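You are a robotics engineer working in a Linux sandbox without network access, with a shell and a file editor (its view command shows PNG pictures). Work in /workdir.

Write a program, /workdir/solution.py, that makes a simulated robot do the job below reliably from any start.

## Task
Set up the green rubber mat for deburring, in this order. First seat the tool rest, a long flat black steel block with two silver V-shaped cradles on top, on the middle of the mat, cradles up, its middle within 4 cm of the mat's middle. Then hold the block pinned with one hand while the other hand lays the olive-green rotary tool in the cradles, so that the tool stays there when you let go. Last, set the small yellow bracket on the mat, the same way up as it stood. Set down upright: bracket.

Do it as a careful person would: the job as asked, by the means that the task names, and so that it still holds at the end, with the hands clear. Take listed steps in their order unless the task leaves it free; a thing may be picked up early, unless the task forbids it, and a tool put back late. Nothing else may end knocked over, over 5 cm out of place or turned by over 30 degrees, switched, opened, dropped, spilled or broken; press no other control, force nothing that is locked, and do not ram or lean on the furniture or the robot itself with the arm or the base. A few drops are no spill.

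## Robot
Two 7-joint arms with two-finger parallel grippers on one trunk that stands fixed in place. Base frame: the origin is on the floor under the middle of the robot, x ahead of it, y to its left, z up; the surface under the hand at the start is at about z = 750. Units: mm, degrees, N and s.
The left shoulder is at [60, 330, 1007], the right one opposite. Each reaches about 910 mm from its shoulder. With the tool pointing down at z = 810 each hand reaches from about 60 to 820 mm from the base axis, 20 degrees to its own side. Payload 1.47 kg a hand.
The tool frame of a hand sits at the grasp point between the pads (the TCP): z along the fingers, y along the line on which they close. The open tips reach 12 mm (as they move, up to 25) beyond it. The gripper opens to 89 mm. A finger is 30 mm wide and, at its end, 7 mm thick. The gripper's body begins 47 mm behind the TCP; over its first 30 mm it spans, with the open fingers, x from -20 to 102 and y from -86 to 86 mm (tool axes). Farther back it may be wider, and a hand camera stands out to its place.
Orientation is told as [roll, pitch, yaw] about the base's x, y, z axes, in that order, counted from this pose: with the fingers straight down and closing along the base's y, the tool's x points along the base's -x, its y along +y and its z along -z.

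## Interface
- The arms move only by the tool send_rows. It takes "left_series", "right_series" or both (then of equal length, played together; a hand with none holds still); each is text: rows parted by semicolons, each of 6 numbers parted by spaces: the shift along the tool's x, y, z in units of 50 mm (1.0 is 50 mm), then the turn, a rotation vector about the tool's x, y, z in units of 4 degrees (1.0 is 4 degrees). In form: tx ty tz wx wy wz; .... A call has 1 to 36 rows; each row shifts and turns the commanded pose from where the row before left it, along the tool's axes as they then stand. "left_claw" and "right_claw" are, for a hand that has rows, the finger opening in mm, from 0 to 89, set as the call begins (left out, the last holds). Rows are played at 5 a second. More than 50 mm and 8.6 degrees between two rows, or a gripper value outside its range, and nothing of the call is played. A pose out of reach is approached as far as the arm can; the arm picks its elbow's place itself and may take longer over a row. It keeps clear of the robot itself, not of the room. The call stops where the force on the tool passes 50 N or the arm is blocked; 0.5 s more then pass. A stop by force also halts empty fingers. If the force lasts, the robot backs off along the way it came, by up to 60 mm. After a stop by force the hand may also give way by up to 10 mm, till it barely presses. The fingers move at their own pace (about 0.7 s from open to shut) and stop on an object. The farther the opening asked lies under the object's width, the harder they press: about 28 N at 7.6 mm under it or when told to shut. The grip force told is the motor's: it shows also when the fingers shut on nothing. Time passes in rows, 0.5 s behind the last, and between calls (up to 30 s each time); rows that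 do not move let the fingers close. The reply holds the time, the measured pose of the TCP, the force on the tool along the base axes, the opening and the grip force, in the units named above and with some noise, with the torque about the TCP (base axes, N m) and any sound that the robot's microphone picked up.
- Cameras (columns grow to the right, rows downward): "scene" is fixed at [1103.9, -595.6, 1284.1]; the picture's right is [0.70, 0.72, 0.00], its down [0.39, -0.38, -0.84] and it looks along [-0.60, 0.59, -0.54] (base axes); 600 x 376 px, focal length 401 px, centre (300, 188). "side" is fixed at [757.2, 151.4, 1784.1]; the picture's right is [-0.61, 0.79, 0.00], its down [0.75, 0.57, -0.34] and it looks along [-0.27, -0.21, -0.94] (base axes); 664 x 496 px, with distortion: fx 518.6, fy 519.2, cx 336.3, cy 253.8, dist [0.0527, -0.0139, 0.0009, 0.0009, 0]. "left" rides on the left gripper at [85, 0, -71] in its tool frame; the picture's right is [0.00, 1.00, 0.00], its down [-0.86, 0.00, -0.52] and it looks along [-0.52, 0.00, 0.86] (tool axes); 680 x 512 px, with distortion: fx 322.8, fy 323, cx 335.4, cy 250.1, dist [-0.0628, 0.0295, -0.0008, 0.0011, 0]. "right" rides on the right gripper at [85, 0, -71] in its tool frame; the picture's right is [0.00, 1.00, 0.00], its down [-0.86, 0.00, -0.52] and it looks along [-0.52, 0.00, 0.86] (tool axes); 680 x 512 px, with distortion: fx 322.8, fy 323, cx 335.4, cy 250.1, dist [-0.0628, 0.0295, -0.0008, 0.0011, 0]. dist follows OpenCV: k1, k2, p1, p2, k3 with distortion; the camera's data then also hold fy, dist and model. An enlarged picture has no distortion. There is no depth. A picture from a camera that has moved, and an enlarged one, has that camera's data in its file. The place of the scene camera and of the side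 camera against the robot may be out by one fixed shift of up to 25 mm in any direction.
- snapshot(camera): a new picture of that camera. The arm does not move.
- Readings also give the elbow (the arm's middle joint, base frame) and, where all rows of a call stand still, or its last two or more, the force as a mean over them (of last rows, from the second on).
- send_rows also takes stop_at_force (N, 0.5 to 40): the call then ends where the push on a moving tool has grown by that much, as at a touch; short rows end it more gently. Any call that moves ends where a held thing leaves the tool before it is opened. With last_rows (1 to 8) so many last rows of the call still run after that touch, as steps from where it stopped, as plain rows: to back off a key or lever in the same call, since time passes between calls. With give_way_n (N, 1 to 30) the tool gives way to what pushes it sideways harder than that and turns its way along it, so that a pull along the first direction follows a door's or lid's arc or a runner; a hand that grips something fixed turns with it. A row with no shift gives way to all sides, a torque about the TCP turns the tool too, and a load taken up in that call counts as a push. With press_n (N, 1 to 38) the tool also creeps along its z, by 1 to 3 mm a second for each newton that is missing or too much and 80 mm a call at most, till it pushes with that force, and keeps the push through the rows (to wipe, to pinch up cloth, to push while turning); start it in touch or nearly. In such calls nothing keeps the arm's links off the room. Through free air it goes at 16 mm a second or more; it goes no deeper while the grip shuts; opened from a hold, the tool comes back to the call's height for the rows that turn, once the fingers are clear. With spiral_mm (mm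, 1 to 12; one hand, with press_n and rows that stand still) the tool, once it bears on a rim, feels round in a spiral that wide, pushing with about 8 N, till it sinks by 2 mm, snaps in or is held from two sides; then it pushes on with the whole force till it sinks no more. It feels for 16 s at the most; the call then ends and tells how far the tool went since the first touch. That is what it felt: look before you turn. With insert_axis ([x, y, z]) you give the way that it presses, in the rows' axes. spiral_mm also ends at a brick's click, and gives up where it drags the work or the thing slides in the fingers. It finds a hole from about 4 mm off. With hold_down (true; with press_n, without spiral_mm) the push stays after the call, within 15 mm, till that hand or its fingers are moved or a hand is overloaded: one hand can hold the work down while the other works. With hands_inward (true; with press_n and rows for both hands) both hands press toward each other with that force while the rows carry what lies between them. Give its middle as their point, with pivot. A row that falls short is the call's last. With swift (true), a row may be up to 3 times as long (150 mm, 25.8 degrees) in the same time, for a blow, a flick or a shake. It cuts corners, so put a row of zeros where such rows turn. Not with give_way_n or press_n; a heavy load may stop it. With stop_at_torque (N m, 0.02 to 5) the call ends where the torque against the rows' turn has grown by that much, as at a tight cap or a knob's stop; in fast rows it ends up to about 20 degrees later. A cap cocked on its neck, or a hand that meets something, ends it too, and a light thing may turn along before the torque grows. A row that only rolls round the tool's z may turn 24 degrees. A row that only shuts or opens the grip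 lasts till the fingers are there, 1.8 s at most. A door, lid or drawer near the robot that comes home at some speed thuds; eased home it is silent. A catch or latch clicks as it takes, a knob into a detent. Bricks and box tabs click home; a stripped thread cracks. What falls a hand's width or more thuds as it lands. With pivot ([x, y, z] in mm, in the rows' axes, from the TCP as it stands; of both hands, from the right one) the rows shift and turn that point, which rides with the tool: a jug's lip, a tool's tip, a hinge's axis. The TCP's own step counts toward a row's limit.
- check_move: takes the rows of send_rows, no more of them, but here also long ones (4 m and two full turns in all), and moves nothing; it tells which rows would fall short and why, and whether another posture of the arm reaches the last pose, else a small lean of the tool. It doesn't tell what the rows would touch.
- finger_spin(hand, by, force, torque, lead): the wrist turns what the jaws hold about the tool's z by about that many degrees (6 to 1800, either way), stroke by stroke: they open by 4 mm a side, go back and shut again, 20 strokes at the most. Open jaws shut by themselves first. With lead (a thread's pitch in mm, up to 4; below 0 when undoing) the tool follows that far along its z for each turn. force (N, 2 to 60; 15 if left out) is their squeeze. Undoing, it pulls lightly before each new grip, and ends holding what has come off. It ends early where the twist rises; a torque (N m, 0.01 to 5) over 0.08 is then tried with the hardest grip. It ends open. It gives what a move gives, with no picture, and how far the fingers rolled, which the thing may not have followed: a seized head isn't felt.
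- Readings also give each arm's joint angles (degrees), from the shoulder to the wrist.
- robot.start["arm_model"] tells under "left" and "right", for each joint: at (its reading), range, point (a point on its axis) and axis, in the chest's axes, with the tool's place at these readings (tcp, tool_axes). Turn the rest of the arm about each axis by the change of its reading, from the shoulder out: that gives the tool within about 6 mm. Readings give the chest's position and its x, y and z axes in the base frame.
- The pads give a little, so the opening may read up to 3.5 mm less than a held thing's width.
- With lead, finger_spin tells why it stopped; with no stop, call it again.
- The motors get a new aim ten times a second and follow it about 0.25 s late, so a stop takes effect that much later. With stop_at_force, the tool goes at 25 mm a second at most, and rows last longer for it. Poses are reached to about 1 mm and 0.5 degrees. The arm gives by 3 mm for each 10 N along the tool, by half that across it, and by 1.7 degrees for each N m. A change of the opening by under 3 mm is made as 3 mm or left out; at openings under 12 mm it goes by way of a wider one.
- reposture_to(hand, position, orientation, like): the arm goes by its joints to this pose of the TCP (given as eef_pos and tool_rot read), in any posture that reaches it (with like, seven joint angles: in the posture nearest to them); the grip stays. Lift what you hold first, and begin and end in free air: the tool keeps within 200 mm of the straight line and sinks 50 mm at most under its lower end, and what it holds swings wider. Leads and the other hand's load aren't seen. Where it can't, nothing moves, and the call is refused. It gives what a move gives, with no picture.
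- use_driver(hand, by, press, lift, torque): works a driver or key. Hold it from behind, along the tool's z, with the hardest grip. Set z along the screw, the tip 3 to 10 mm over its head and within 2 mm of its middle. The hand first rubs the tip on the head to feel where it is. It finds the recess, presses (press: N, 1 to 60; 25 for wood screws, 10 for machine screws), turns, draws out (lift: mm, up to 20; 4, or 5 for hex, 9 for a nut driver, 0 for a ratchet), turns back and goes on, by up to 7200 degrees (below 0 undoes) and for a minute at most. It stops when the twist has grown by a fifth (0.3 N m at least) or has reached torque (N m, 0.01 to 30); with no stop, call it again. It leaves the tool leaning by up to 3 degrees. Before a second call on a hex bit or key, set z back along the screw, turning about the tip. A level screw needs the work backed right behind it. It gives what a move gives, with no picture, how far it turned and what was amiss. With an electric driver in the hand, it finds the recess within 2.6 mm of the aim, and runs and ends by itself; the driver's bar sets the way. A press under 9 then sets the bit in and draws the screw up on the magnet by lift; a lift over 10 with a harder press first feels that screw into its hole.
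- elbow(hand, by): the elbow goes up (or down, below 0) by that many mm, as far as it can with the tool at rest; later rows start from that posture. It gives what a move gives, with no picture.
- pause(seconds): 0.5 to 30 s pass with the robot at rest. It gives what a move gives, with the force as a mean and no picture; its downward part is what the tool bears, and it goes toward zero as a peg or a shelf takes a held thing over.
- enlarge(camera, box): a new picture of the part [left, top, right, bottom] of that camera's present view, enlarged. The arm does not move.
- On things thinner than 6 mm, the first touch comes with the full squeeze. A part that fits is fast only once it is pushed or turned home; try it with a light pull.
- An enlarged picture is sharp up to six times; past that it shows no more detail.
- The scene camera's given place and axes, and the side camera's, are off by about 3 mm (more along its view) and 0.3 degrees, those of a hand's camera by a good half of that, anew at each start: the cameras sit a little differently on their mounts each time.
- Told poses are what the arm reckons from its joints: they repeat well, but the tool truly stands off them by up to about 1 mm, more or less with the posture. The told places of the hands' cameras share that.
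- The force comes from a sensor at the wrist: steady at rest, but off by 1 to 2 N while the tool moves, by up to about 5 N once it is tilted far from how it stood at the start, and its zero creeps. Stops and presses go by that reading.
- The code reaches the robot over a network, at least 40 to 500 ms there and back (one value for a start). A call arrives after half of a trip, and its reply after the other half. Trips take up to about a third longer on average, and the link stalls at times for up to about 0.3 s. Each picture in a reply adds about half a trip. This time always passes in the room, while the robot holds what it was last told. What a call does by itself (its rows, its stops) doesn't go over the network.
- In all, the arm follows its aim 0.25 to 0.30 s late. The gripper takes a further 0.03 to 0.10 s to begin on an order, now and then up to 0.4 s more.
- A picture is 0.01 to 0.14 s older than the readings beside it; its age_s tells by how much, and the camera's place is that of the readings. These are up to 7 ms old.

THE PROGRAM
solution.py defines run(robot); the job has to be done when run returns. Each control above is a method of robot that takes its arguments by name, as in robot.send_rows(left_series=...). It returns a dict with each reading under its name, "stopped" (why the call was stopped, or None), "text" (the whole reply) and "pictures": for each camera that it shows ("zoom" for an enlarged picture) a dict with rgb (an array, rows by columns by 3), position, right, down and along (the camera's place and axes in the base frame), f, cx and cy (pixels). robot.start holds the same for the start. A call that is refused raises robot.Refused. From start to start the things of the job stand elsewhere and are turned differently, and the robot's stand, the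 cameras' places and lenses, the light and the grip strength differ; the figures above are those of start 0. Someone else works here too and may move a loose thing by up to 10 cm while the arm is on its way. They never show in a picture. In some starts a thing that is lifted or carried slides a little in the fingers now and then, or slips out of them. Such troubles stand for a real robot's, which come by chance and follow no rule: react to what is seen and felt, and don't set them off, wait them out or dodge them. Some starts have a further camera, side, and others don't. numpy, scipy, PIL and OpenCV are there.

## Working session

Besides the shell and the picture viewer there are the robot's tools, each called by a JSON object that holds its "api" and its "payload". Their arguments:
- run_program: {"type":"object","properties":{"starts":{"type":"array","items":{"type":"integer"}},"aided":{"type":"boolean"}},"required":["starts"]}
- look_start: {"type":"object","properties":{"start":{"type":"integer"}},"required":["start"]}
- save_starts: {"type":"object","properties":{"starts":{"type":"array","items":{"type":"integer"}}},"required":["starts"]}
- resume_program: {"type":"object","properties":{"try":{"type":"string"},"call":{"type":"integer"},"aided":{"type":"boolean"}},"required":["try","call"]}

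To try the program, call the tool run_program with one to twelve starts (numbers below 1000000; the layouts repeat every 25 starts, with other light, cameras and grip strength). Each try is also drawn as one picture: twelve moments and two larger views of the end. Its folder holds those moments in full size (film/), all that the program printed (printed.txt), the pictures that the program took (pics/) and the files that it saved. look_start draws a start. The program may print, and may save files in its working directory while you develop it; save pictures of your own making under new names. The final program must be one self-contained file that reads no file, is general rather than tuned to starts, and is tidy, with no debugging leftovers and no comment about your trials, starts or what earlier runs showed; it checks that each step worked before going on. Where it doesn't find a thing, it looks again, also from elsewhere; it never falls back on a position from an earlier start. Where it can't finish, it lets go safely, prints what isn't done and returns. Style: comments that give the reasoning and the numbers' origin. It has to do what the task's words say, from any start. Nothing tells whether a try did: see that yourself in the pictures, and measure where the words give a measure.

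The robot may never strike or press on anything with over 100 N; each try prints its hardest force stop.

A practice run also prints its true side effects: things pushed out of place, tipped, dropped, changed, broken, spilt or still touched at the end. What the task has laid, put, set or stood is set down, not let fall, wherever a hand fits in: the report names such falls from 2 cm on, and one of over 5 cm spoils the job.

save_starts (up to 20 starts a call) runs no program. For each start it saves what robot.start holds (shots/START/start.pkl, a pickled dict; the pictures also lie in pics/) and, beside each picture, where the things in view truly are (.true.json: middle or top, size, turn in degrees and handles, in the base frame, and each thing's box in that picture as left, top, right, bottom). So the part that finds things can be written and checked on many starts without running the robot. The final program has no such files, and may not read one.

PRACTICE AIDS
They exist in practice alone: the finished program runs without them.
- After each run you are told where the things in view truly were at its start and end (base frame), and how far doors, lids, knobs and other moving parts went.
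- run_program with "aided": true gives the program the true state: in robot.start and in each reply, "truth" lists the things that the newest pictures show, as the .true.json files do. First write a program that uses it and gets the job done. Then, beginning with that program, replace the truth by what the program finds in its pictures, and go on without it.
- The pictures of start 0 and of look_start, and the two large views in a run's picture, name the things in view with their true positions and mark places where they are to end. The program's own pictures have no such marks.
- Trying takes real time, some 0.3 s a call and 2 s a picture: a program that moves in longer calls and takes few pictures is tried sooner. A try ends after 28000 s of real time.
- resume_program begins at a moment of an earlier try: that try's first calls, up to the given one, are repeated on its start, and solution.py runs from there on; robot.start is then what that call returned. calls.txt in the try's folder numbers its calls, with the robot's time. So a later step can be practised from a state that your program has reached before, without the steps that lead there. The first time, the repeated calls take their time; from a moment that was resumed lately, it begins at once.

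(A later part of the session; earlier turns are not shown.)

View /workdir/runs/028_start230/film.png

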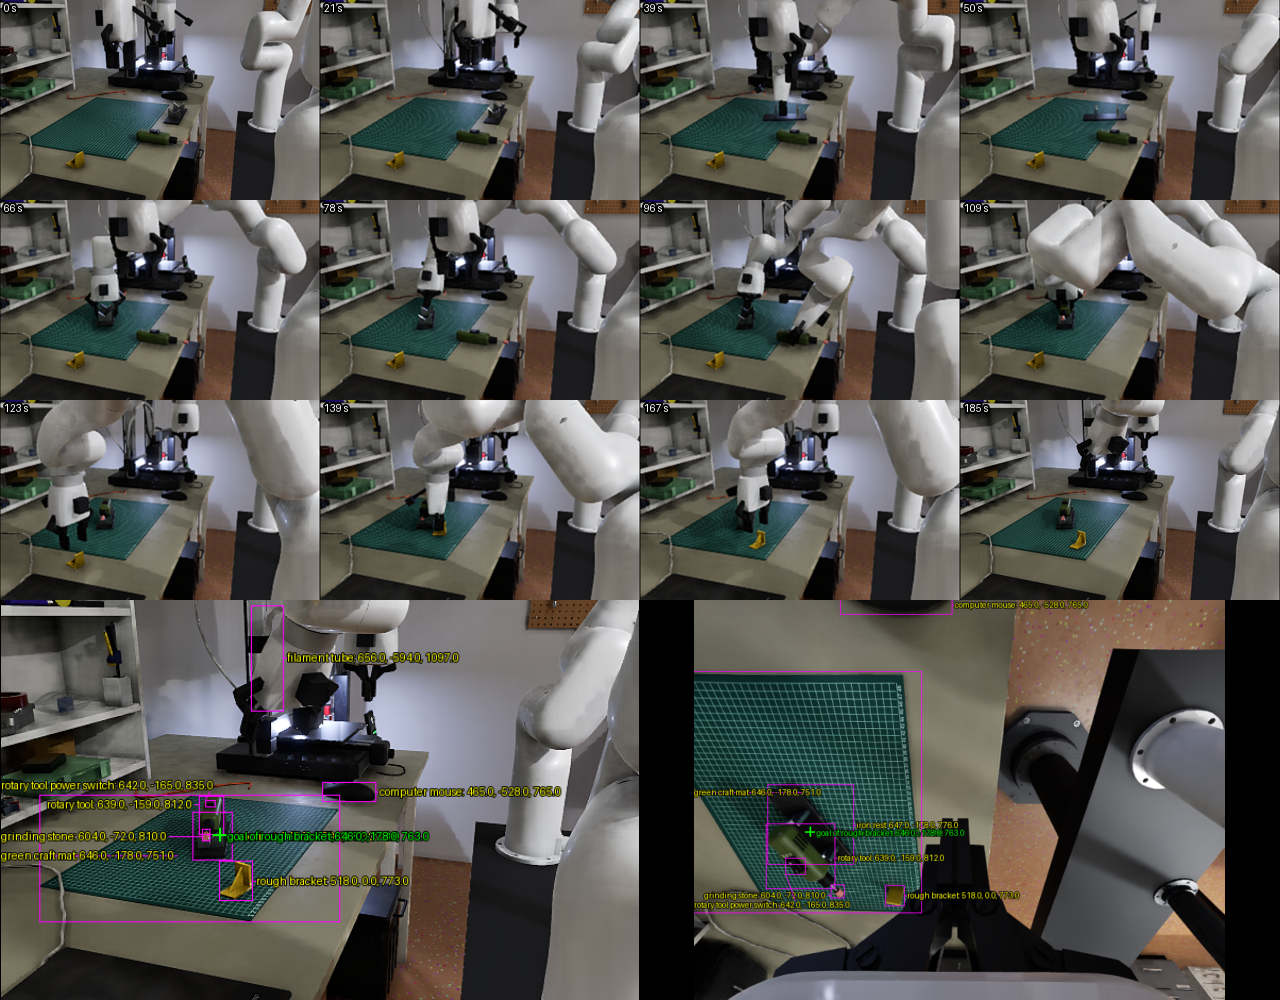

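View /workdir/runs/028_start229/film.png

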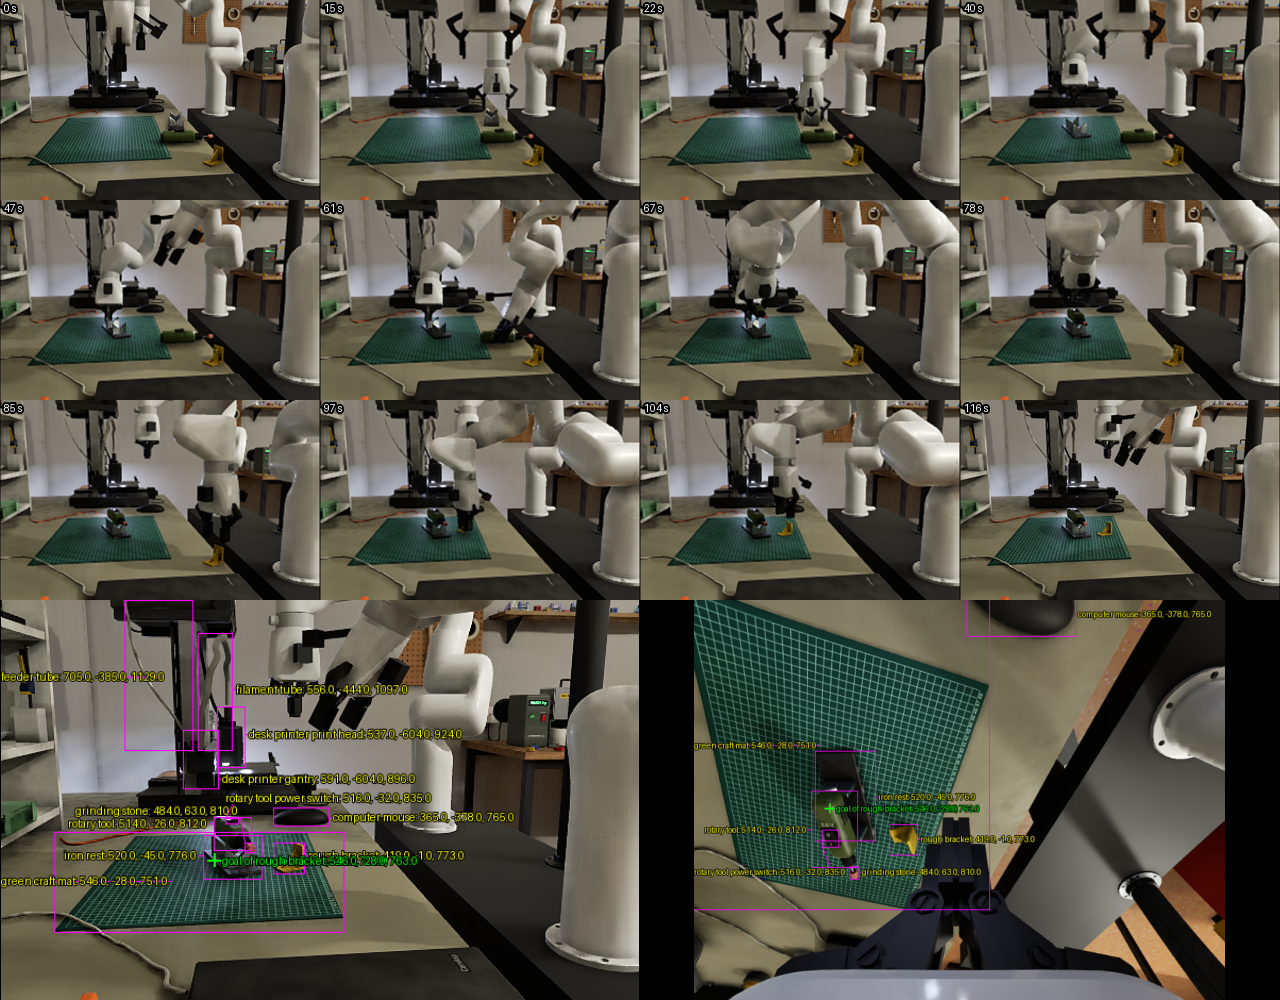

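{"api": "run_program", "payload": {"starts": [237,238,239,240,241,242,243,244,245,246,247,248], "aided": false}}

```text
start 237: the program ran to its end; ended at 124 s after 67 calls; force stops 0; side effects: none; picture: runs/029_start237/film.png
truly, at the start (base frame, mm): iron rest middle [436.0, -350.0, 774.0], turned 32.0 degrees; green craft mat middle [695.0, -178.0, 751.0], turned -90.0 degrees; rotary tool middle [458.0, -60.0, 769.0], turned -90.0 degrees; iron rest top [436.0, -350.0, 778.0], turned 32.0 degrees; rough bracket middle [680.0, 158.0, 771.0], turned 15.0 degrees; rotary tool power switch middle [464.0, -60.0, 793.0], turned to -7.0 degrees (shut -7.0, open 7.0); grinding stone middle [364.0, -60.0, 767.0], turned to 0.0 degrees (shut 0.0, open 360.0); computer mouse middle [515.0, -528.0, 765.0], turned -96.0 degrees; filament tube middle [706.0, -594.0, 1097.0]
truly, at the end (base frame, mm): iron rest middle [698.0, -176.0, 776.0], turned -158.0 degrees; green craft mat middle [696.0, -178.0, 751.0], turned -90.0 degrees; rotary tool middle [690.0, -158.0, 812.0], turned -158.0 degrees; iron rest top [698.0, -176.0, 780.0], turned -158.0 degrees; rough bracket middle [578.0, -140.0, 773.0], turned 14.0 degrees; grinding stone middle [654.0, -71.0, 810.0], turned to 0.0 degrees (shut 0.0, open 360.0); rotary tool power switch middle [693.0, -163.0, 835.0], turned to -7.0 degrees (shut -7.0, open 7.0); computer mouse middle [515.0, -528.0, 765.0], turned -96.0 degrees; filament tube middle [706.0, -594.0, 1097.0]
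truly, parts that move: rotary tool power switch turns from -7 (shut) to 7 (open) degrees: -7 at the start, -7 to -7 on the way, -7 at the end; grinding stone turns from 0 (shut) to 360 (open) degrees: 0 at the start, 0 to 0 on the way, 0 at the end; laptop lid turns from 0 (shut) to 115 (open) degrees: -0 at the start, -0 to -0 on the way, -0 at the end; belt tension knob turns from 0 (shut) to 360 (open) degrees: 0 at the start, 0 to 0 on the way, 0 at the end; green organiser box left clip turns from 0 (shut) to 80 (open) degrees: 0 at the start, 0 to 0 on the way, 0 at the end; green organiser box right clip turns from 0 (shut) to 80 (open) degrees: 0 at the start, 0 to 0 on the way, 0 at the end; blue spring clamp jaw turns from 0 (shut) to 38 (open) degrees: -0 at the start, -0 to -0 on the way, -0 at the end; green organiser box lid turns from 0 (shut) to 110 (open) degrees: -0 at the start, -0 to -0 on the way, -0 at the end
Done: the rest is seated, the tool lies in its cradles and the bracket stands on the mat.

start 238: the program ran to its end; ended at 107 s after 61 calls; force stops 0; side effects: none; picture: runs/029_start238/film.png
truly, at the start (base frame, mm): iron rest middle [322.0, -148.0, 774.0], turned 15.0 degrees; green craft mat middle [595.0, -28.0, 751.0], turned -90.0 degrees; rotary tool middle [358.0, 90.0, 769.0], turned -90.0 degrees; iron rest top [322.0, -148.0, 778.0], turned 15.0 degrees; rough bracket middle [533.0, 269.0, 771.0], turned 126.0 degrees; rotary tool power switch middle [364.0, 90.0, 793.0], turned to -7.0 degrees (shut -7.0, open 7.0); filament tube middle [606.0, -444.0, 1097.0]; grinding stone middle [264.0, 90.0, 767.0], turned to 0.0 degrees (shut 0.0, open 360.0); computer mouse middle [415.0,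 -378.0, 765.0], turned -96.0 degrees; feeder tube middle [755.0, -385.0, 1129.0]
truly, at the end (base frame, mm): iron rest middle [595.0, -28.0, 776.0], turned -158.0 degrees; green craft mat middle [596.0, -28.0, 751.0], turned -90.0 degrees; rotary tool middle [588.0, -11.0, 812.0], turned -158.0 degrees; iron rest top [595.0, -28.0, 780.0], turned -158.0 degrees; rough bracket middle [479.0, -20.0, 773.0], turned 80.0 degrees; grinding stone middle [553.0, 76.0, 810.0], turned to -0.0 degrees (shut 0.0, open 360.0); rotary tool power switch middle [591.0, -17.0, 835.0], turned to -7.0 degrees (shut -7.0, open 7.0); computer mouse middle [415.0, -378.0, 765.0], turned -96.0 degrees; filament tube middle [606.0, -444.0, 1097.0]; feeder tube middle [755.0, -385.0, 1129.0]; desk printer print head middle [587.0, -604.0, 924.0], slid to 0.0 (shut 0.0, open 140.0)
truly, parts that move: rotary tool power switch turns from -7 (shut) to 7 (open) degrees: -7 at the start, -7 to -7 on the way, -7 at the end; grinding stone turns from 0 (shut) to 360 (open) degrees: 0 at the start, 0 to 0 on the way, -0 at the end; desk printer print head slides from 0 (shut) to 140 (open) mm: 0 at the start, 0 to 0 on the way, 0 at the end; laptop lid turns from 0 (shut) to 115 (open) degrees: -0 at the start, -0 to -0 on the way, -0 at the end; green organiser box left clip turns from 0 (shut) to 80 (open) degrees: 0 at the start, 0 to 0 on the way, 0 at the end; green organiser box right clip turns from 0 (shut) to 80 (open) degrees: 0 at the start, 0 to 0 on the way, 0 at the end; blue spring clamp jaw turns from 0 (shut) to 38 (open) degrees: -0 at the start, -0 to -0 on the way, -0 at the end; green organiser box lid turns from 0 (shut) to 110 (open) degrees: -0 at the start, -0 to -0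 on the way, -0 at the end
Done: the rest is seated, the tool lies in its cradles and the bracket stands on the mat.

start 239: the program ran to its end; ended at 97 s after 62 calls; force stops 0; side effects: none; picture: runs/029_start239/film.png
truly, at the start (base frame, mm): iron rest middle [449.0, -192.0, 774.0], turned -8.0 degrees; green craft mat middle [695.0, -28.0, 751.0], turned -90.0 degrees; rotary tool middle [458.0, 90.0, 769.0], turned -90.0 degrees; iron rest top [449.0, -192.0, 778.0], turned -8.0 degrees; rough bracket middle [456.0, 175.0, 771.0], turned -167.0 degrees; rotary tool power switch middle [464.0, 90.0, 793.0], turned to -7.0 degrees (shut -7.0, open 7.0); grinding stone middle [364.0, 90.0, 767.0], turned to 0.0 degrees (shut 0.0, open 360.0); computer mouse middle [515.0, -378.0, 765.0], turned -96.0 degrees; filament tube middle [706.0, -444.0, 1097.0]; laptop lid middle [540.0, 570.0, 774.0], turned to -0.0 degrees (shut 0.0, open 115.0); laptop middle [540.0, 570.0, 758.0], turned -90.0 degrees
truly, at the end (base frame, mm): iron rest middle [698.0, -31.0, 776.0], turned -158.0 degrees; green craft mat middle [696.0, -28.0, 751.0], turned -90.0 degrees; rotary tool middle [691.0, -12.0, 812.0], turned -158.0 degrees; iron rest top [698.0, -31.0, 780.0], turned -158.0 degrees; rough bracket middle [580.0, -1.0, 773.0], turned 147.0 degrees; grinding stone middle [655.0, 75.0, 810.0], turned to 0.0 degrees (shut 0.0, open 360.0); rotary tool power switch middle [693.0, -18.0, 835.0], turned to -7.0 degrees (shut -7.0, open 7.0); computer mouse middle [515.0, -378.0, 765.0], turned -96.0 degrees; filament tube middle [706.0, -444.0, 1097.0]
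truly, parts that move: rotary tool power switch turns from -7 (shut) to 7 (open) degrees: -7 at the start, -7 to -7 on the way, -7 at the end; grinding stone turns from 0 (shut) to 360 (open) degrees: 0 at the start, 0 to 0 on the way, 0 at the end; laptop lid turns from 0 (shut) to 115 (open) degrees: -0 at the start, -0 to -0 on the way, -0 at the end; belt tension knob turns from 0 (shut) to 360 (open) degrees: 0 at the start, 0 to 0 on the way, 0 at the end; green organiser box left clip turns from 0 (shut) to 80 (open) degrees: 0 at the start, 0 to 0 on the way, 0 at the end; green organiser box right clip turns from 0 (shut) to 80 (open) degrees: 0 at the start, 0 to 0 on the way, 0 at the end; blue spring clamp jaw turns from 0 (shut) to 38 (open) degrees: -0 at the start, -0 to -0 on the way, -0 at the end; green organiser box lid turns from 0 (shut) to 110 (open) degrees: -0 at the start, -0 to -0 on the way, -0 at the end
Done: the rest is seated, the tool lies in its cradles and the bracket stands on the mat.

start 240: the program ran to its end; ended at 188 s after 111 calls; force stops 0; side effects: none; picture: runs/029_start240/film.png
truly, at the start (base frame, mm): iron rest middle [381.0, -214.0, 774.0], turned -173.0 degrees; green craft mat middle [645.0, -78.0, 751.0], turned -90.0 degrees; rotary tool middle [408.0, 40.0, 769.0], turned -90.0 degrees; iron rest top [381.0, -214.0, 778.0], turned -173.0 degrees; rough bracket middle [574.0, 286.0, 771.0], turned 6.0 degrees; filament tube middle [656.0, -494.0, 1097.0]; rotary tool power switch middle [414.0, 40.0, 793.0], turned to -7.0 degrees (shut -7.0, open 7.0); feeder tube middle [805.0, -435.0, 1129.0]; grinding stone middle [314.0, 40.0, 767.0], turned to 0.0 degrees (shut 0.0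, open 360.0); computer mouse middle [465.0, -428.0, 765.0], turned -96.0 degrees; desk printer print head middle [637.0, -654.0, 924.0], slid to 0.0 (shut 0.0, open 140.0); desk printer gantry middle [691.0, -654.0, 896.0], slid to -0.0 (shut 0.0, open 240.0); orange test lead middle [844.0, -360.0, 753.0]; black build plate middle [630.0, -699.0, 854.0], turned -90.0 degrees; desk printer bed middle [638.0, -696.0, 846.0], slid to 0.0 (shut 0.0, open 110.0); laptop lid middle [490.0, 520.0, 774.0], turned to -0.0 degrees (shut 0.0, open 115.0)
truly, at the end (base frame, mm): iron rest middle [646.0, -79.0, 776.0], turned -158.0 degrees; green craft mat middle [646.0, -78.0, 751.0], turned -90.0 degrees; rotary tool middle [639.0, -61.0, 812.0], turned -158.0 degrees; iron rest top [646.0, -79.0, 780.0], turned -158.0 degrees; rough bracket middle [521.0, 100.0, 773.0], turned 64.0 degrees; grinding stone middle [604.0, 26.0, 810.0], turned to 0.0 degrees (shut 0.0, open 360.0); rotary tool power switch middle [641.0, -66.0, 835.0], turned to -7.0 degrees (shut -7.0, open 7.0); computer mouse middle [465.0, -428.0, 765.0], turned -96.0 degrees; filament tube middle [656.0, -494.0, 1097.0]
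truly, parts that move: rotary tool power switch turns from -7 (shut) to 7 (open) degrees: -7 at the start, -7 to -7 on the way, -7 at the end; grinding stone turns from 0 (shut) to 360 (open) degrees: 0 at the start, 0 to 0 on the way, 0 at the end; desk printer print head slides from 0 (shut) to 140 (open) mm: 0 at the start, 0 to 0 on the way, 0 at the end; desk printer gantry slides from 0 (shut) to 240 (open) mm: -0 at the start, -0 to -0 on the way, -0 at the end; desk printer bed slides from 0 (shut) to 110 (open) mm: 0 at the start, 0 to 0 on the way, 0 at the end; laptop lid turns from 0 (shut) to 115 (open) degrees: -0 at the start, -0 to -0 on the way, -0 at the end; green organiser box left clip turns from 0 (shut) to 80 (open) degrees: 0 at the start, 0 to 0 on the way, 0 at the end; green organiser box right clip turns from 0 (shut) to 80 (open) degrees: 0 at the start, 0 to 0 on the way, 0 at the end
Setback: stopped in row 2 (right hand): the held thing left the tool; the commanded pose is now the measured one
Setback: stopped in row 1 (right hand): the held thing left the tool; the commanded pose is now the measured one
Setback: stopped in row 8 (left hand): the held thing left the tool; the commanded pose is now the measured one
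Done: the rest is seated, the tool lies in its cradles and the bracket stands on the mat.

start 241: the program ran to its end; ended at 100 s after 64 calls; force stops 0; side effects: none; picture: runs/029_start241/film.png
truly, at the start (base frame, mm): iron rest middle [331.0, -170.0, 774.0], turned -30.0 degrees; green craft mat middle [595.0, -78.0, 751.0], turned -90.0 degrees; rotary tool middle [358.0, 40.0, 769.0], turned -90.0 degrees; iron rest top [331.0, -170.0, 778.0], turned -30.0 degrees; rough bracket middle [523.0, 244.0, 771.0], turned 47.0 degrees; rotary tool power switch middle [364.0, 40.0, 793.0], turned to -7.0 degrees (shut -7.0, open 7.0); grinding stone middle [264.0, 40.0, 767.0], turned to 0.0 degrees (shut 0.0, open 360.0); filament tube middle [606.0, -494.0, 1097.0]; computer mouse middle [415.0, -428.0, 765.0], turned -96.0 degrees; feeder tube middle [755.0, -435.0, 1129.0]
truly, at the end (base frame, mm): iron rest middle [596.0, -74.0, 776.0], turned -158.0 degrees; green craft mat middle [596.0, -78.0, 751.0], turned -90.0 degrees; rotary tool middle [589.0, -55.0, 812.0], turned -158.0 degrees; iron rest top [596.0, -74.0, 780.0], turned -158.0 degrees; rough bracket middle [482.0, -59.0, 773.0], turned 47.0 degrees; grinding stone middle [553.0, 32.0, 810.0], turned to -0.0 degrees (shut 0.0, open 360.0); rotary tool power switch middle [591.0, -61.0, 835.0], turned to -7.0 degrees (shut -7.0, open 7.0); computer mouse middle [415.0, -428.0, 765.0], turned -96.0 degrees; filament tube middle [606.0, -494.0, 1097.0]; feeder tube middle [755.0, -435.0, 1129.0]; desk printer print head middle [587.0, -654.0, 924.0], slid to 0.0 (shut 0.0, open 140.0)
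truly, parts that move: rotary tool power switch turns from -7 (shut) to 7 (open) degrees: -7 at the start, -7 to -7 on the way, -7 at the end; grinding stone turns from 0 (shut) to 360 (open) degrees: 0 at the start, 0 to 0 on the way, -0 at the end; desk printer print head slides from 0 (shut) to 140 (open) mm: 0 at the start, 0 to 0 on the way, 0 at the end; laptop lid turns from 0 (shut) to 115 (open) degrees: -0 at the start, -0 to -0 on the way, -0 at the end; green organiser box left clip turns from 0 (shut) to 80 (open) degrees: 0 at the start, 0 to 0 on the way, 0 at the end; green organiser box right clip turns from 0 (shut) to 80 (open) degrees: 0 at the start, 0 to 0 on the way, 0 at the end; blue spring clamp jaw turns from 0 (shut) to 38 (open) degrees: -0 at the start, -0 to -0 on the way, -0 at the end; green organiser box lid turns from 0 (shut) to 110 (open) degrees: -0 at the start, -0 to -0 on the way, -0 at the end
Done: the rest is seated, the tool lies in its cradles and the bracket stands on the mat.

start 242: the program ran to its end; ended at 102 s after 68 calls; force stops 0; side effects: none; picture: runs/029_start242/film.png
truly, at the start (base frame, mm): iron rest middle [421.0, -275.0, 774.0], turned -7.0 degrees; green craft mat middle [695.0, -178.0, 751.0], turned -90.0 degrees; rotary tool middle [458.0, -60.0, 769.0], turned -90.0 degrees; iron rest top [421.0, -275.0, 778.0], turned -7.0 degrees; rough bracket middle [590.0, 168.0, 771.0], turned 143.0 degrees; rotary tool power switch middle [464.0, -60.0, 793.0], turned to -7.0 degrees (shut -7.0, open 7.0); grinding stone middle [364.0, -60.0, 767.0], turned to 0.0 degrees (shut 0.0, open 360.0); computer mouse middle [515.0, -528.0, 765.0], turned -96.0 degrees; laptop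 lid middle [540.0, 420.0, 774.0], turned to -0.0 degrees (shut 0.0, open 115.0); laptop middle [540.0, 420.0, 758.0], turned -90.0 degrees; filament tube middle [706.0, -594.0, 1097.0]; usb stick middle [750.0, 380.0, 803.0], turned -90.0 degrees
truly, at the end (base frame, mm): iron rest middle [699.0, -179.0, 776.0], turned -158.0 degrees; green craft mat middle [696.0, -178.0, 751.0], turned -90.0 degrees; rotary tool middle [691.0, -160.0, 812.0], turned -158.0 degrees; iron rest top [699.0, -179.0, 780.0], turned -158.0 degrees; rough bracket middle [579.0, -140.0, 773.0], turned 142.0 degrees; grinding stone middle [656.0, -73.0, 810.0], turned to 0.0 degrees (shut 0.0, open 360.0); rotary tool power switch middle [693.0, -166.0, 835.0], turned to -7.0 degrees (shut -7.0, open 7.0); computer mouse middle [515.0, -528.0, 765.0], turned -96.0 degrees; filament tube middle [706.0, -594.0, 1097.0]
truly, parts that move: rotary tool power switch turns from -7 (shut) to 7 (open) degrees: -7 at the start, -7 to -7 on the way, -7 at the end; grinding stone turns from 0 (shut) to 360 (open) degrees: 0 at the start, 0 to 0 on the way, 0 at the end; laptop lid turns from 0 (shut) to 115 (open) degrees: -0 at the start, -0 to -0 on the way, -0 at the end; belt tension knob turns from 0 (shut) to 360 (open) degrees: 0 at the start, 0 to 0 on the way, 0 at the end; green organiser box left clip turns from 0 (shut) to 80 (open) degrees: 0 at the start, 0 to 0 on the way, 0 at the end; green organiser box right clip turns from 0 (shut) to 80 (open) degrees: 0 at the start, 0 to 0 on the way, 0 at the end; green organiser box lid turns from 0 (shut) to 110 (open) degrees: -0 at the start, -0 to -0 on the way, -0 at the end
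Done: the rest is seated, the tool lies in its cradles and the bracket stands on the mat.

start 243: the program ran to its end; ended at 108 s after 62 calls; force stops 0; side effects: none; picture: runs/029_start243/film.png
truly, at the start (base frame, mm): iron rest middle [350.0, -100.0, 774.0], turned 0.0 degrees; green craft mat middle [595.0, 22.0, 751.0], turned -90.0 degrees; rotary tool middle [358.0, 140.0, 769.0], turned -90.0 degrees; iron rest top [350.0, -100.0, 778.0], turned 0.0 degrees; rough bracket middle [378.0, 340.0, 771.0], turned 40.0 degrees; computer mouse middle [415.0, -328.0, 765.0], turned -96.0 degrees; filament tube middle [606.0, -394.0, 1097.0]; rotary tool power switch middle [364.0, 140.0, 793.0], turned to -7.0 degrees (shut -7.0, open 7.0); grinding stone middle [264.0, 140.0, 767.0], turned to 0.0 degrees (shut 0.0, open 360.0); feeder tube middle [755.0, -335.0, 1129.0]; desk printer print head middle [587.0, -554.0, 924.0], slid to 0.0 (shut 0.0, open 140.0)
truly, at the end (base frame, mm): iron rest middle [597.0, 20.0, 776.0], turned -158.0 degrees; green craft mat middle [596.0, 22.0, 751.0], turned -90.0 degrees; rotary tool middle [589.0, 38.0, 812.0], turned -158.0 degrees; iron rest top [597.0, 20.0, 780.0], turned -158.0 degrees; rough bracket middle [479.0, 41.0, 773.0], turned 40.0 degrees; grinding stone middle [554.0, 125.0, 810.0], turned to -0.0 degrees (shut 0.0, open 360.0); rotary tool power switch middle [591.0, 33.0, 835.0], turned to -7.0 degrees (shut -7.0, open 7.0); computer mouse middle [415.0, -328.0, 765.0], turned -96.0 degrees; filament tube middle [606.0, -394.0, 1097.0]; feeder tube middle [755.0, -335.0, 1129.0]; desk printer print head middle [587.0, -554.0, 924.0], slid to 0.0 (shut 0.0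, open 140.0)
truly, parts that move: rotary tool power switch turns from -7 (shut) to 7 (open) degrees: -7 at the start, -7 to -7 on the way, -7 at the end; grinding stone turns from 0 (shut) to 360 (open) degrees: 0 at the start, 0 to 0 on the way, -0 at the end; desk printer print head slides from 0 (shut) to 140 (open) mm: 0 at the start, 0 to 0 on the way, 0 at the end; laptop lid turns from 0 (shut) to 115 (open) degrees: -0 at the start, -0 to -0 on the way, -0 at the end; green organiser box left clip turns from 0 (shut) to 80 (open) degrees: 0 at the start, 0 to 0 on the way, 0 at the end; green organiser box right clip turns from 0 (shut) to 80 (open) degrees: 0 at the start, 0 to 0 on the way, 0 at the end; blue spring clamp jaw turns from 0 (shut) to 38 (open) degrees: -0 at the start, -0 to -0 on the way, -0 at the end; green organiser box lid turns from 0 (shut) to 110 (open) degrees: -0 at the start, -0 to -0 on the way, -0 at the end
Done: the rest is seated, the tool lies in its cradles and the bracket stands on the mat.

start 244: the program ran to its end; ended at 106 s after 63 calls; force stops 0; side effects: none; picture: runs/029_start244/film.png
truly, at the start (base frame, mm): iron rest middle [385.0, -181.0, 774.0], turned 15.0 degrees; green craft mat middle [645.0, -128.0, 751.0], turned -90.0 degrees; rotary tool middle [408.0, -10.0, 769.0], turned -90.0 degrees; iron rest top [385.0, -181.0, 778.0], turned 15.0 degrees; rough bracket middle [370.0, 67.0, 771.0], turned 161.0 degrees; rotary tool power switch middle [414.0, -10.0, 793.0], turned to -7.0 degrees (shut -7.0, open 7.0); grinding stone middle [314.0, -10.0, 767.0], turned to 0.0 degrees (shut 0.0, open 360.0); computer mouse middle [465.0, -478.0, 765.0], turned -96.0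 degrees; filament tube middle [656.0, -544.0, 1097.0]; laptop lid middle [490.0, 470.0, 774.0], turned to -0.0 degrees (shut 0.0, open 115.0); laptop middle [490.0, 470.0, 758.0], turned -90.0 degrees; usb stick middle [700.0, 430.0, 803.0], turned -90.0 degrees
truly, at the end (base frame, mm): iron rest middle [644.0, -129.0, 776.0], turned -158.0 degrees; green craft mat middle [646.0, -128.0, 751.0], turned -90.0 degrees; rotary tool middle [637.0, -112.0, 812.0], turned -158.0 degrees; iron rest top [644.0, -129.0, 780.0], turned -158.0 degrees; rough bracket middle [539.0, -100.0, 773.0], turned -154.0 degrees; grinding stone middle [601.0, -25.0, 810.0], turned to -0.0 degrees (shut 0.0, open 360.0); rotary tool power switch middle [639.0, -117.0, 835.0], turned to -7.0 degrees (shut -7.0, open 7.0); computer mouse middle [465.0, -478.0, 765.0], turned -96.0 degrees; filament tube middle [656.0, -544.0, 1097.0]
truly, parts that move: rotary tool power switch turns from -7 (shut) to 7 (open) degrees: -7 at the start, -7 to -7 on the way, -7 at the end; grinding stone turns from 0 (shut) to 360 (open) degrees: 0 at the start, 0 to 0 on the way, -0 at the end; laptop lid turns from 0 (shut) to 115 (open) degrees: -0 at the start, -0 to -0 on the way, -0 at the end; green organiser box left clip turns from 0 (shut) to 80 (open) degrees: 0 at the start, 0 to 0 on the way, 0 at the end; green organiser box right clip turns from 0 (shut) to 80 (open) degrees: 0 at the start, 0 to 0 on the way, 0 at the end; blue spring clamp jaw turns from 0 (shut) to 38 (open) degrees: -0 at the start, -0 to -0 on the way, -0 at the end; green organiser box lid turns from 0 (shut) to 110 (open) degrees: -0 at the start, -0 to -0 on the way, -0 at the end
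Done: the rest is seated, the tool lies in its cradles and the bracket stands on the mat.

start 245: the program ran to its end; ended at 120 s after 61 calls; force stops 0; side effects: none; picture: runs/029_start245/film.png
truly, at the start (base frame, mm): iron rest middle [479.0, -124.0, 774.0], turned -3.0 degrees; green craft mat middle [745.0, -78.0, 751.0], turned -90.0 degrees; rotary tool middle [508.0, 40.0, 769.0], turned -90.0 degrees; iron rest top [479.0, -124.0, 778.0], turned -3.0 degrees; rough bracket middle [530.0, 185.0, 771.0], turned -175.0 degrees; rotary tool power switch middle [514.0, 40.0, 793.0], turned to -7.0 degrees (shut -7.0, open 7.0); grinding stone middle [414.0, 40.0, 767.0], turned to 0.0 degrees (shut 0.0, open 360.0); computer mouse middle [565.0, -428.0, 765.0], turned -96.0 degrees; laptop lid middle [590.0, 520.0, 774.0], turned to -0.0 degrees (shut 0.0, open 115.0); laptop middle [590.0, 520.0, 758.0], turned -90.0 degrees
truly, at the end (base frame, mm): iron rest middle [729.0, -81.0, 776.0], turned -158.0 degrees; green craft mat middle [746.0, -78.0, 751.0], turned -90.0 degrees; rotary tool middle [722.0, -64.0, 812.0], turned -158.0 degrees; iron rest top [729.0, -81.0, 780.0], turned -158.0 degrees; rough bracket middle [640.0, -60.0, 773.0], turned -175.0 degrees; grinding stone middle [687.0, 23.0, 810.0], turned to 0.0 degrees (shut 0.0, open 360.0); rotary tool power switch middle [724.0, -70.0, 835.0], turned to -7.0 degrees (shut -7.0, open 7.0); computer mouse middle [565.0, -428.0, 765.0], turned -96.0 degrees; filament tube middle [756.0, -494.0, 1097.0]
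truly, parts that move: rotary tool power switch turns from -7 (shut) to 7 (open) degrees: -7 at the start, -7 to -7 on the way, -7 at the end; grinding stone turns from 0 (shut) to 360 (open) degrees: 0 at the start, 0 to 0 on the way, 0 at the end; laptop lid turns from 0 (shut) to 115 (open) degrees: -0 at the start, -0 to -0 on the way, -0 at the end; green organiser box left clip turns from 0 (shut) to 80 (open) degrees: 0 at the start, 0 to 0 on the way, 0 at the end; blue spring clamp jaw turns from 0 (shut) to 38 (open) degrees: -0 at the start, -0 to -0 on the way, -0 at the end
Done: the rest is seated, the tool lies in its cradles and the bracket stands on the mat.

start 246: the program ran to its end; ended at 116 s after 74 calls; force stops 0; side effects: none; picture: runs/029_start246/film.png
truly, at the start (base frame, mm): iron rest middle [475.0, -133.0, 774.0], turned -29.0 degrees; green craft mat middle [745.0, -78.0, 751.0], turned -90.0 degrees; rotary tool middle [508.0, 40.0, 769.0], turned -90.0 degrees; iron rest top [475.0, -133.0, 778.0], turned -29.0 degrees; rough bracket middle [643.0, 248.0, 771.0], turned 139.0 degrees; rotary tool power switch middle [514.0, 40.0, 793.0], turned to -7.0 degrees (shut -7.0, open 7.0); grinding stone middle [414.0, 40.0, 767.0], turned to 0.0 degrees (shut 0.0, open 360.0); computer mouse middle [565.0, -428.0, 765.0], turned -96.0 degrees; filament tube middle [756.0, -494.0, 1097.0]
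truly, at the end (base frame, mm): iron rest middle [727.0, -85.0, 776.0], turned -158.0 degrees; green craft mat middle [746.0, -78.0, 751.0], turned -90.0 degrees; rotary tool middle [719.0, -65.0, 812.0], turned -158.0 degrees; iron rest top [727.0, -85.0, 780.0], turned -158.0 degrees; rough bracket middle [619.0, -60.0, 773.0], turned -176.0 degrees; grinding stone middle [683.0, 22.0, 810.0], turned to 0.0 degrees (shut 0.0, open 360.0); rotary tool power switch middle [721.0, -71.0, 835.0], turned to -7.0 degrees (shut -7.0, open 7.0); computer mouse middle [565.0, -428.0, 765.0], turned -96.0 degrees; filament tube middle [756.0, -494.0, 1097.0]
truly, parts that move: rotary tool power switch turns from -7 (shut) to 7 (open) degrees: -7 at the start, -7 to -7 on the way, -7 at the end; grinding stone turns from 0 (shut) to 360 (open) degrees: 0 at the start, 0 to 0 on the way, 0 at the end; laptop lid turns from 0 (shut) to 115 (open) degrees: -0 at the start, -0 to -0 on the way, -0 at the end; green organiser box left clip turns from 0 (shut) to 80 (open) degrees: 0 at the start, 0 to 0 on the way, 0 at the end; green organiser box right clip turns from 0 (shut) to 80 (open) degrees: 0 at the start, 0 to 0 on the way, 0 at the end; blue spring clamp jaw turns from 0 (shut) to 38 (open) degrees: -0 at the start, -0 to -0 on the way, -0 at the end; green organiser box lid turns from 0 (shut) to 110 (open) degrees: -0 at the start, -0 to -0 on the way, -0 at the end
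Setback: stopped in row 11 (right hand): the held thing left the tool; the commanded pose is now the measured one
Done: the rest is seated, the tool lies in its cradles and the bracket stands on the mat.

start 247: the program ran to its end; ended at 104 s after 62 calls; force stops 0; side effects: none; picture: runs/029_start247/film.png
truly, at the start (base frame, mm): iron rest middle [402.0, -158.0, 774.0], turned 12.0 degrees; green craft mat middle [645.0, -78.0, 751.0], turned -90.0 degrees; rotary tool middle [408.0, 40.0, 769.0], turned -90.0 degrees; iron rest top [402.0, -158.0, 778.0], turned 12.0 degrees; rough bracket middle [365.0, 110.0, 771.0], turned -80.0 degrees; rotary tool power switch middle [414.0, 40.0, 793.0], turned to -7.0 degrees (shut -7.0, open 7.0); grinding stone middle [314.0, 40.0, 767.0], turned to 0.0 degrees (shut 0.0, open 360.0); filament tube middle [656.0, -494.0, 1097.0]; computer mouse middle [465.0, -428.0, 765.0], turned -96.0 degrees
truly, at the end (base frame, mm): iron rest middle [648.0, -81.0, 776.0], turned -158.0 degrees; green craft mat middle [646.0, -78.0, 751.0], turned -90.0 degrees; rotary tool middle [641.0, -63.0, 812.0], turned -158.0 degrees; iron rest top [648.0, -81.0, 780.0], turned -158.0 degrees; rough bracket middle [541.0, -41.0, 773.0], turned -123.0 degrees; grinding stone middle [605.0, 24.0, 810.0], turned to 0.0 degrees (shut 0.0, open 360.0); rotary tool power switch middle [643.0, -68.0, 835.0], turned to -7.0 degrees (shut -7.0, open 7.0); computer mouse middle [465.0, -428.0, 765.0], turned -96.0 degrees; filament tube middle [656.0, -494.0, 1097.0]
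truly, parts that move: rotary tool power switch turns from -7 (shut) to 7 (open) degrees: -7 at the start, -7 to -7 on the way, -7 at the end; grinding stone turns from 0 (shut) to 360 (open) degrees: 0 at the start, 0 to 0 on the way, 0 at the end; laptop lid turns from 0 (shut) to 115 (open) degrees: -0 at the start, -0 to -0 on the way, -0 at the end; green organiser box left clip turns from 0 (shut) to 80 (open) degrees: 0 at the start, 0 to 0 on the way, 0 at the end; green organiser box right clip turns from 0 (shut) to 80 (open) degrees: 0 at the start, 0 to 0 on the way, 0 at the end; blue spring clamp jaw turns from 0 (shut) to 38 (open) degrees: -0 at the start, -0 to -0 on the way, -0 at the end; green organiser box lid turns from 0 (shut) to 110 (open) degrees: -0 at the start, -0 to -0 on the way, -0 at the end
Done: the rest is seated, the tool lies in its cradles and the bracket stands on the mat.

start 248: the program ran to its end; ended at 120 s after 68 calls; force stops 0; side effects: none; picture: runs/029_start248/film.png
truly, at the start (base frame, mm): iron rest middle [343.0, -361.0, 774.0], turned 8.0 degrees; green craft mat middle [595.0, -178.0, 751.0], turned -90.0 degrees; rotary tool middle [358.0, -60.0, 769.0], turned -90.0 degrees; iron rest top [343.0, -361.0, 778.0], turned 8.0 degrees; rough bracket middle [445.0, 168.0, 771.0], turned 31.0 degrees; filament tube middle [606.0, -594.0, 1097.0]; rotary tool power switch middle [364.0, -60.0, 793.0], turned to -7.0 degrees (shut -7.0, open 7.0); computer mouse middle [415.0, -528.0, 765.0], turned -96.0 degrees; grinding stone middle [264.0, -60.0, 767.0], turned to 0.0 degrees (shut 0.0, open 360.0); feeder tube middle [755.0, -535.0, 1129.0]; desk printer print head middle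 [587.0, -754.0, 924.0], slid to 0.0 (shut 0.0, open 140.0); desk printer gantry middle [641.0, -754.0, 896.0], slid to -0.0 (shut 0.0, open 240.0); print head cable middle [646.0, -796.0, 1103.0]
truly, at the end (base frame, mm): iron rest middle [599.0, -178.0, 776.0], turned -158.0 degrees; green craft mat middle [596.0, -178.0, 751.0], turned -90.0 degrees; rotary tool middle [592.0, -161.0, 812.0], turned -158.0 degrees; iron rest top [599.0, -178.0, 780.0], turned -158.0 degrees; rough bracket middle [479.0, -160.0, 773.0], turned 33.0 degrees; grinding stone middle [556.0, -75.0, 810.0], turned to -0.0 degrees (shut 0.0, open 360.0); rotary tool power switch middle [595.0, -167.0, 835.0], turned to -7.0 degrees (shut -7.0, open 7.0); computer mouse middle [415.0, -528.0, 765.0], turned -96.0 degrees; filament tube middle [606.0, -594.0, 1097.0]; feeder tube middle [755.0, -535.0, 1129.0]; desk printer print head middle [587.0, -754.0, 924.0], slid to 0.0 (shut 0.0, open 140.0)
truly, parts that move: rotary tool power switch turns from -7 (shut) to 7 (open) degrees: -7 at the start, -7 to -7 on the way, -7 at the end; grinding stone turns from 0 (shut) to 360 (open) degrees: 0 at the start, 0 to 0 on the way, -0 at the end; desk printer print head slides from 0 (shut) to 140 (open) mm: 0 at the start, 0 to 0 on the way, 0 at the end; desk printer gantry slides from 0 (shut) to 240 (open) mm: -0 at the start, -0 to -0 on the way, -0 at the end; laptop lid turns from 0 (shut) to 115 (open) degrees: -0 at the start, -0 to -0 on the way, -0 at the end; belt tension knob turns from 0 (shut) to 360 (open) degrees: 0 at the start, 0 to 0 on the way, 0 at the end; green organiser box left clip turns from 0 (shut) to 80 (open) degrees: 0 at the start, 0 to 0 on the way,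 0 at the end; green organiser box right clip turns from 0 (shut) to 80 (open) degrees: 0 at the start, 0 to 0 on the way, 0 at the end
Done: the rest is seated, the tool lies in its cradles and the bracket stands on the mat.
```

View /workdir/runs/029_start240/film.png

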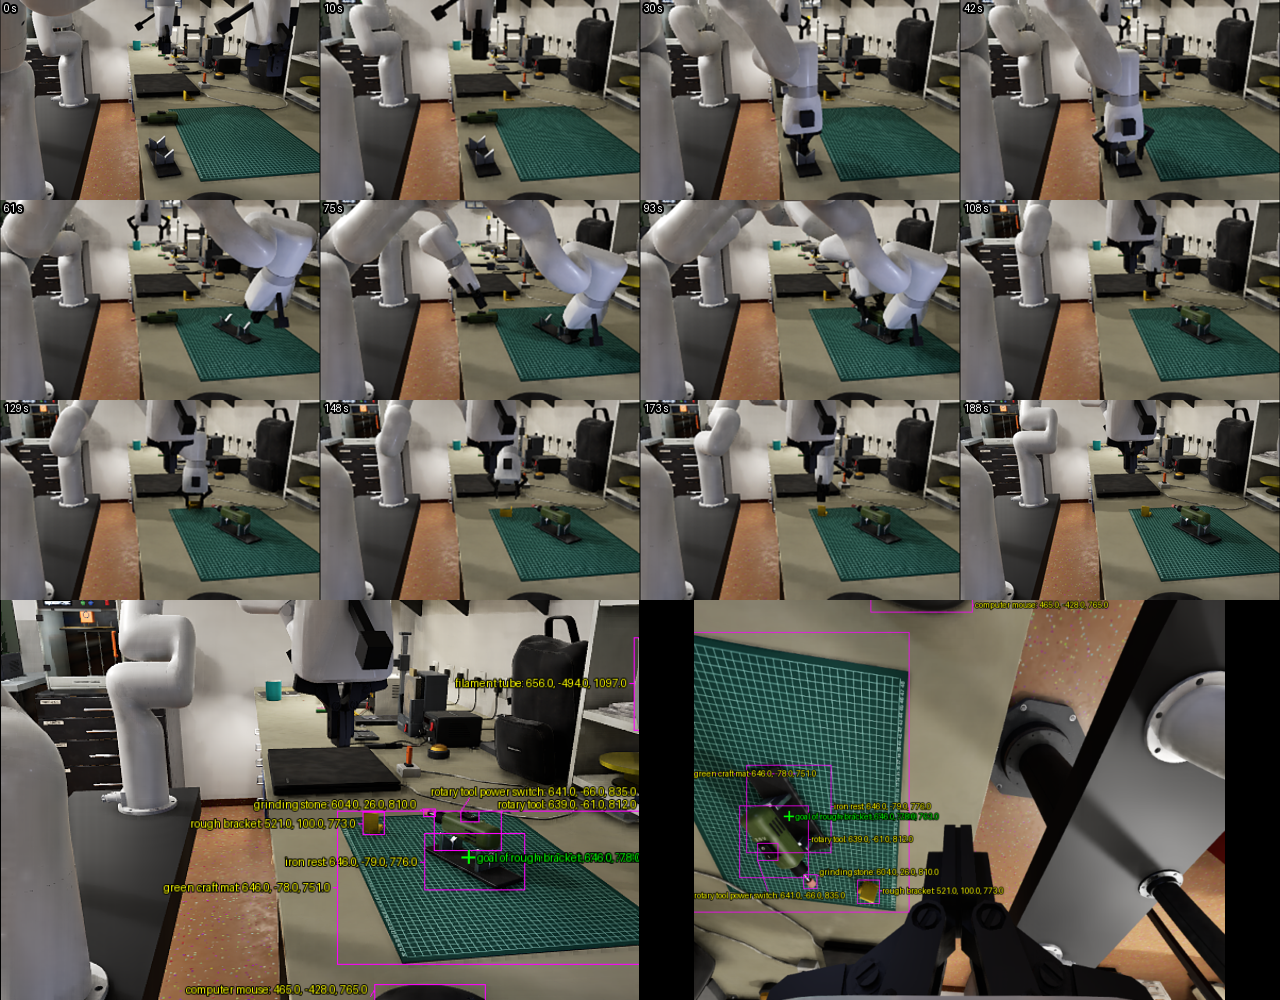

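{"api": "run_program", "payload": {"starts": [215], "aided": false}}

```text
start 215: the program ran to its end; ended at 262 s after 144 calls; force stops 0; side effects: none; picture: runs/030_start215/film.png
truly, at the start (base frame, mm): iron rest middle [381.0, -214.0, 774.0], turned -173.0 degrees; green craft mat middle [645.0, -78.0, 751.0], turned -90.0 degrees; rotary tool middle [408.0, 40.0, 769.0], turned -90.0 degrees; iron rest top [381.0, -214.0, 778.0], turned -173.0 degrees; rough bracket middle [574.0, 286.0, 771.0], turned 6.0 degrees; rotary tool power switch middle [414.0, 40.0, 793.0], turned to -7.0 degrees (shut -7.0, open 7.0); grinding stone middle [314.0, 40.0, 767.0], turned to 0.0 degrees (shut 0.0, open 360.0); computer mouse middle [465.0, -428.0, 765.0], turned -96.0 degrees; filament tube middle [656.0, -494.0, 1097.0]; feeder tube middle [805.0, -435.0, 1129.0]
truly, at the end (base frame, mm): iron rest middle [652.0, -83.0, 776.0], turned -158.0 degrees; green craft mat middle [648.0, -80.0, 751.0], turned -89.0 degrees; rotary tool middle [645.0, -65.0, 812.0], turned -158.0 degrees; iron rest top [652.0, -83.0, 780.0], turned -158.0 degrees; rough bracket middle [519.0, 101.0, 773.0], turned 64.0 degrees; grinding stone middle [609.0, 22.0, 810.0], turned to -0.1 degrees (shut 0.0, open 360.0); rotary tool power switch middle [647.0, -71.0, 835.0], turned to -7.0 degrees (shut -7.0, open 7.0); computer mouse middle [465.0, -428.0, 765.0], turned -96.0 degrees; filament tube middle [656.0, -494.0, 1097.0]
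truly, parts that move: rotary tool power switch turns from -7 (shut) to 7 (open) degrees: -7 at the start, -7 to -7 on the way, -7 at the end; grinding stone turns from 0 (shut) to 360 (open) degrees: 0 at the start, -0.1 to 0 on the way, -0.1 at the end; laptop lid turns from 0 (shut) to 115 (open) degrees: -0 at the start, -0 to -0 on the way, -0 at the end; green organiser box left clip turns from 0 (shut) to 80 (open) degrees: 0 at the start, 0 to 0 on the way, 0 at the end; green organiser box right clip turns from 0 (shut) to 80 (open) degrees: 0 at the start, 0 to 0 on the way, 0 at the end; blue spring clamp jaw turns from 0 (shut) to 38 (open) degrees: -0 at the start, -0 to -0 on the way, -0 at the end; green organiser box lid turns from 0 (shut) to 110 (open) degrees: -0 at the start, -0 to -0 on the way, -0 at the end
Setback: the right fingers stand at 0 mm, not 60
Setback: stopped in row 1 (right hand): the held thing left the tool; the commanded pose is now the measured one
Setback: stopped in row 2 (right hand): the held thing left the tool; the commanded pose is now the measured one
Setback: stopped in row 6 (right hand): the held thing left the tool; the commanded pose is now the measured one
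Setback: stopped in row 2 (right hand): the held thing left the tool; the commanded pose is now the measured one
Setback: stopped in row 1 (right hand): the held thing left the tool; the commanded pose is now the measured one
Setback: stopped in row 8 (left hand): the held thing left the tool; the commanded pose is now the measured one
Done: the rest is seated, the tool lies in its cradles and the bracket stands on the mat.
```

```bash
cd /workdir && head -c 600 runs/030_start215/calls.txt; echo; sed -n 1,75p runs/030_start215/calls.txt | cut -c1-110 | awk 'NR>8' | head -60
```

```text
1 1.7 s send_rows
2 2.0 s snapshot
3 4.8 s send_rows
4 5.1 s snapshot
5 9.3 s send_rows
6 12.3 s send_rows
7 14.2 s send_rows
8 14.5 s snapshot
9 16.5 s send_rows
10 20.3 s send_rows
11 21.3 s send_rows
12 22.8 s send_rows
13 24.0 s send_rows
14 25.9 s pause
15 27.7 s pause
16 28.7 s send_rows
17 30.3 s send_rows
18 30.6 s snapshot
19 33.2 s send_rows
20 35.1 s send_rows
21 35.4 s snapshot
22 37.2 s send_rows
23 41.0 s send_rows
24 42.1 s send_rows
25 44.8 s send_rows
26 46.2 s send_rows
27 48.0 s pause
28 50.2 s send_rows
29 50.5 s snapshot
30 53.2 s send_rows
31 55.1 s send_rows
32 55.4 s sn
9 16.5 s send_rows
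10 20.3 s send_rows
11 21.3 s send_rows
12 22.8 s send_rows
13 24.0 s send_rows
14 25.9 s pause
15 27.7 s pause
16 28.7 s send_rows
17 30.3 s send_rows
18 30.6 s snapshot
19 33.2 s send_rows
20 35.1 s send_rows
21 35.4 s snapshot
22 37.2 s send_rows
23 41.0 s send_rows
24 42.1 s send_rows
25 44.8 s send_rows
26 46.2 s send_rows
27 48.0 s pause
28 50.2 s send_rows
29 50.5 s snapshot
30 53.2 s send_rows
31 55.1 s send_rows
32 55.4 s snapshot
33 57.3 s send_rows
34 61.0 s send_rows
35 62.0 s send_rows
36 64.0 s send_rows
37 65.2 s send_rows
38 67.3 s send_rows
39 69.1 s pause
40 70.5 s send_rows
41 70.8 s snapshot
42 73.7 s send_rows
43 75.7 s send_rows
44 76.0 s snapshot
45 77.9 s send_rows
46 81.6 s send_rows
47 82.7 s send_rows
48 84.6 s send_rows
49 86.5 s send_rows
50 88.3 s pause
51 89.3 s send_rows
52 90.8 s send_rows
53 91.1 s snapshot
54 93.8 s send_rows
55 95.9 s send_rows
56 96.2 s snapshot
57 98.1 s send_rows
58 101.8 s send_rows
59 102.8 s send_rows
60 104.8 s send_rows
61 106.0 s send_rows
62 109.6 s send_rows
63 111.4 s send_rows
64 112.8 s send_rows
65 114.2 s send_rows
66 115.7 s send_rows
67 116.0 s snapshot
68 124.0 s send_rows
```

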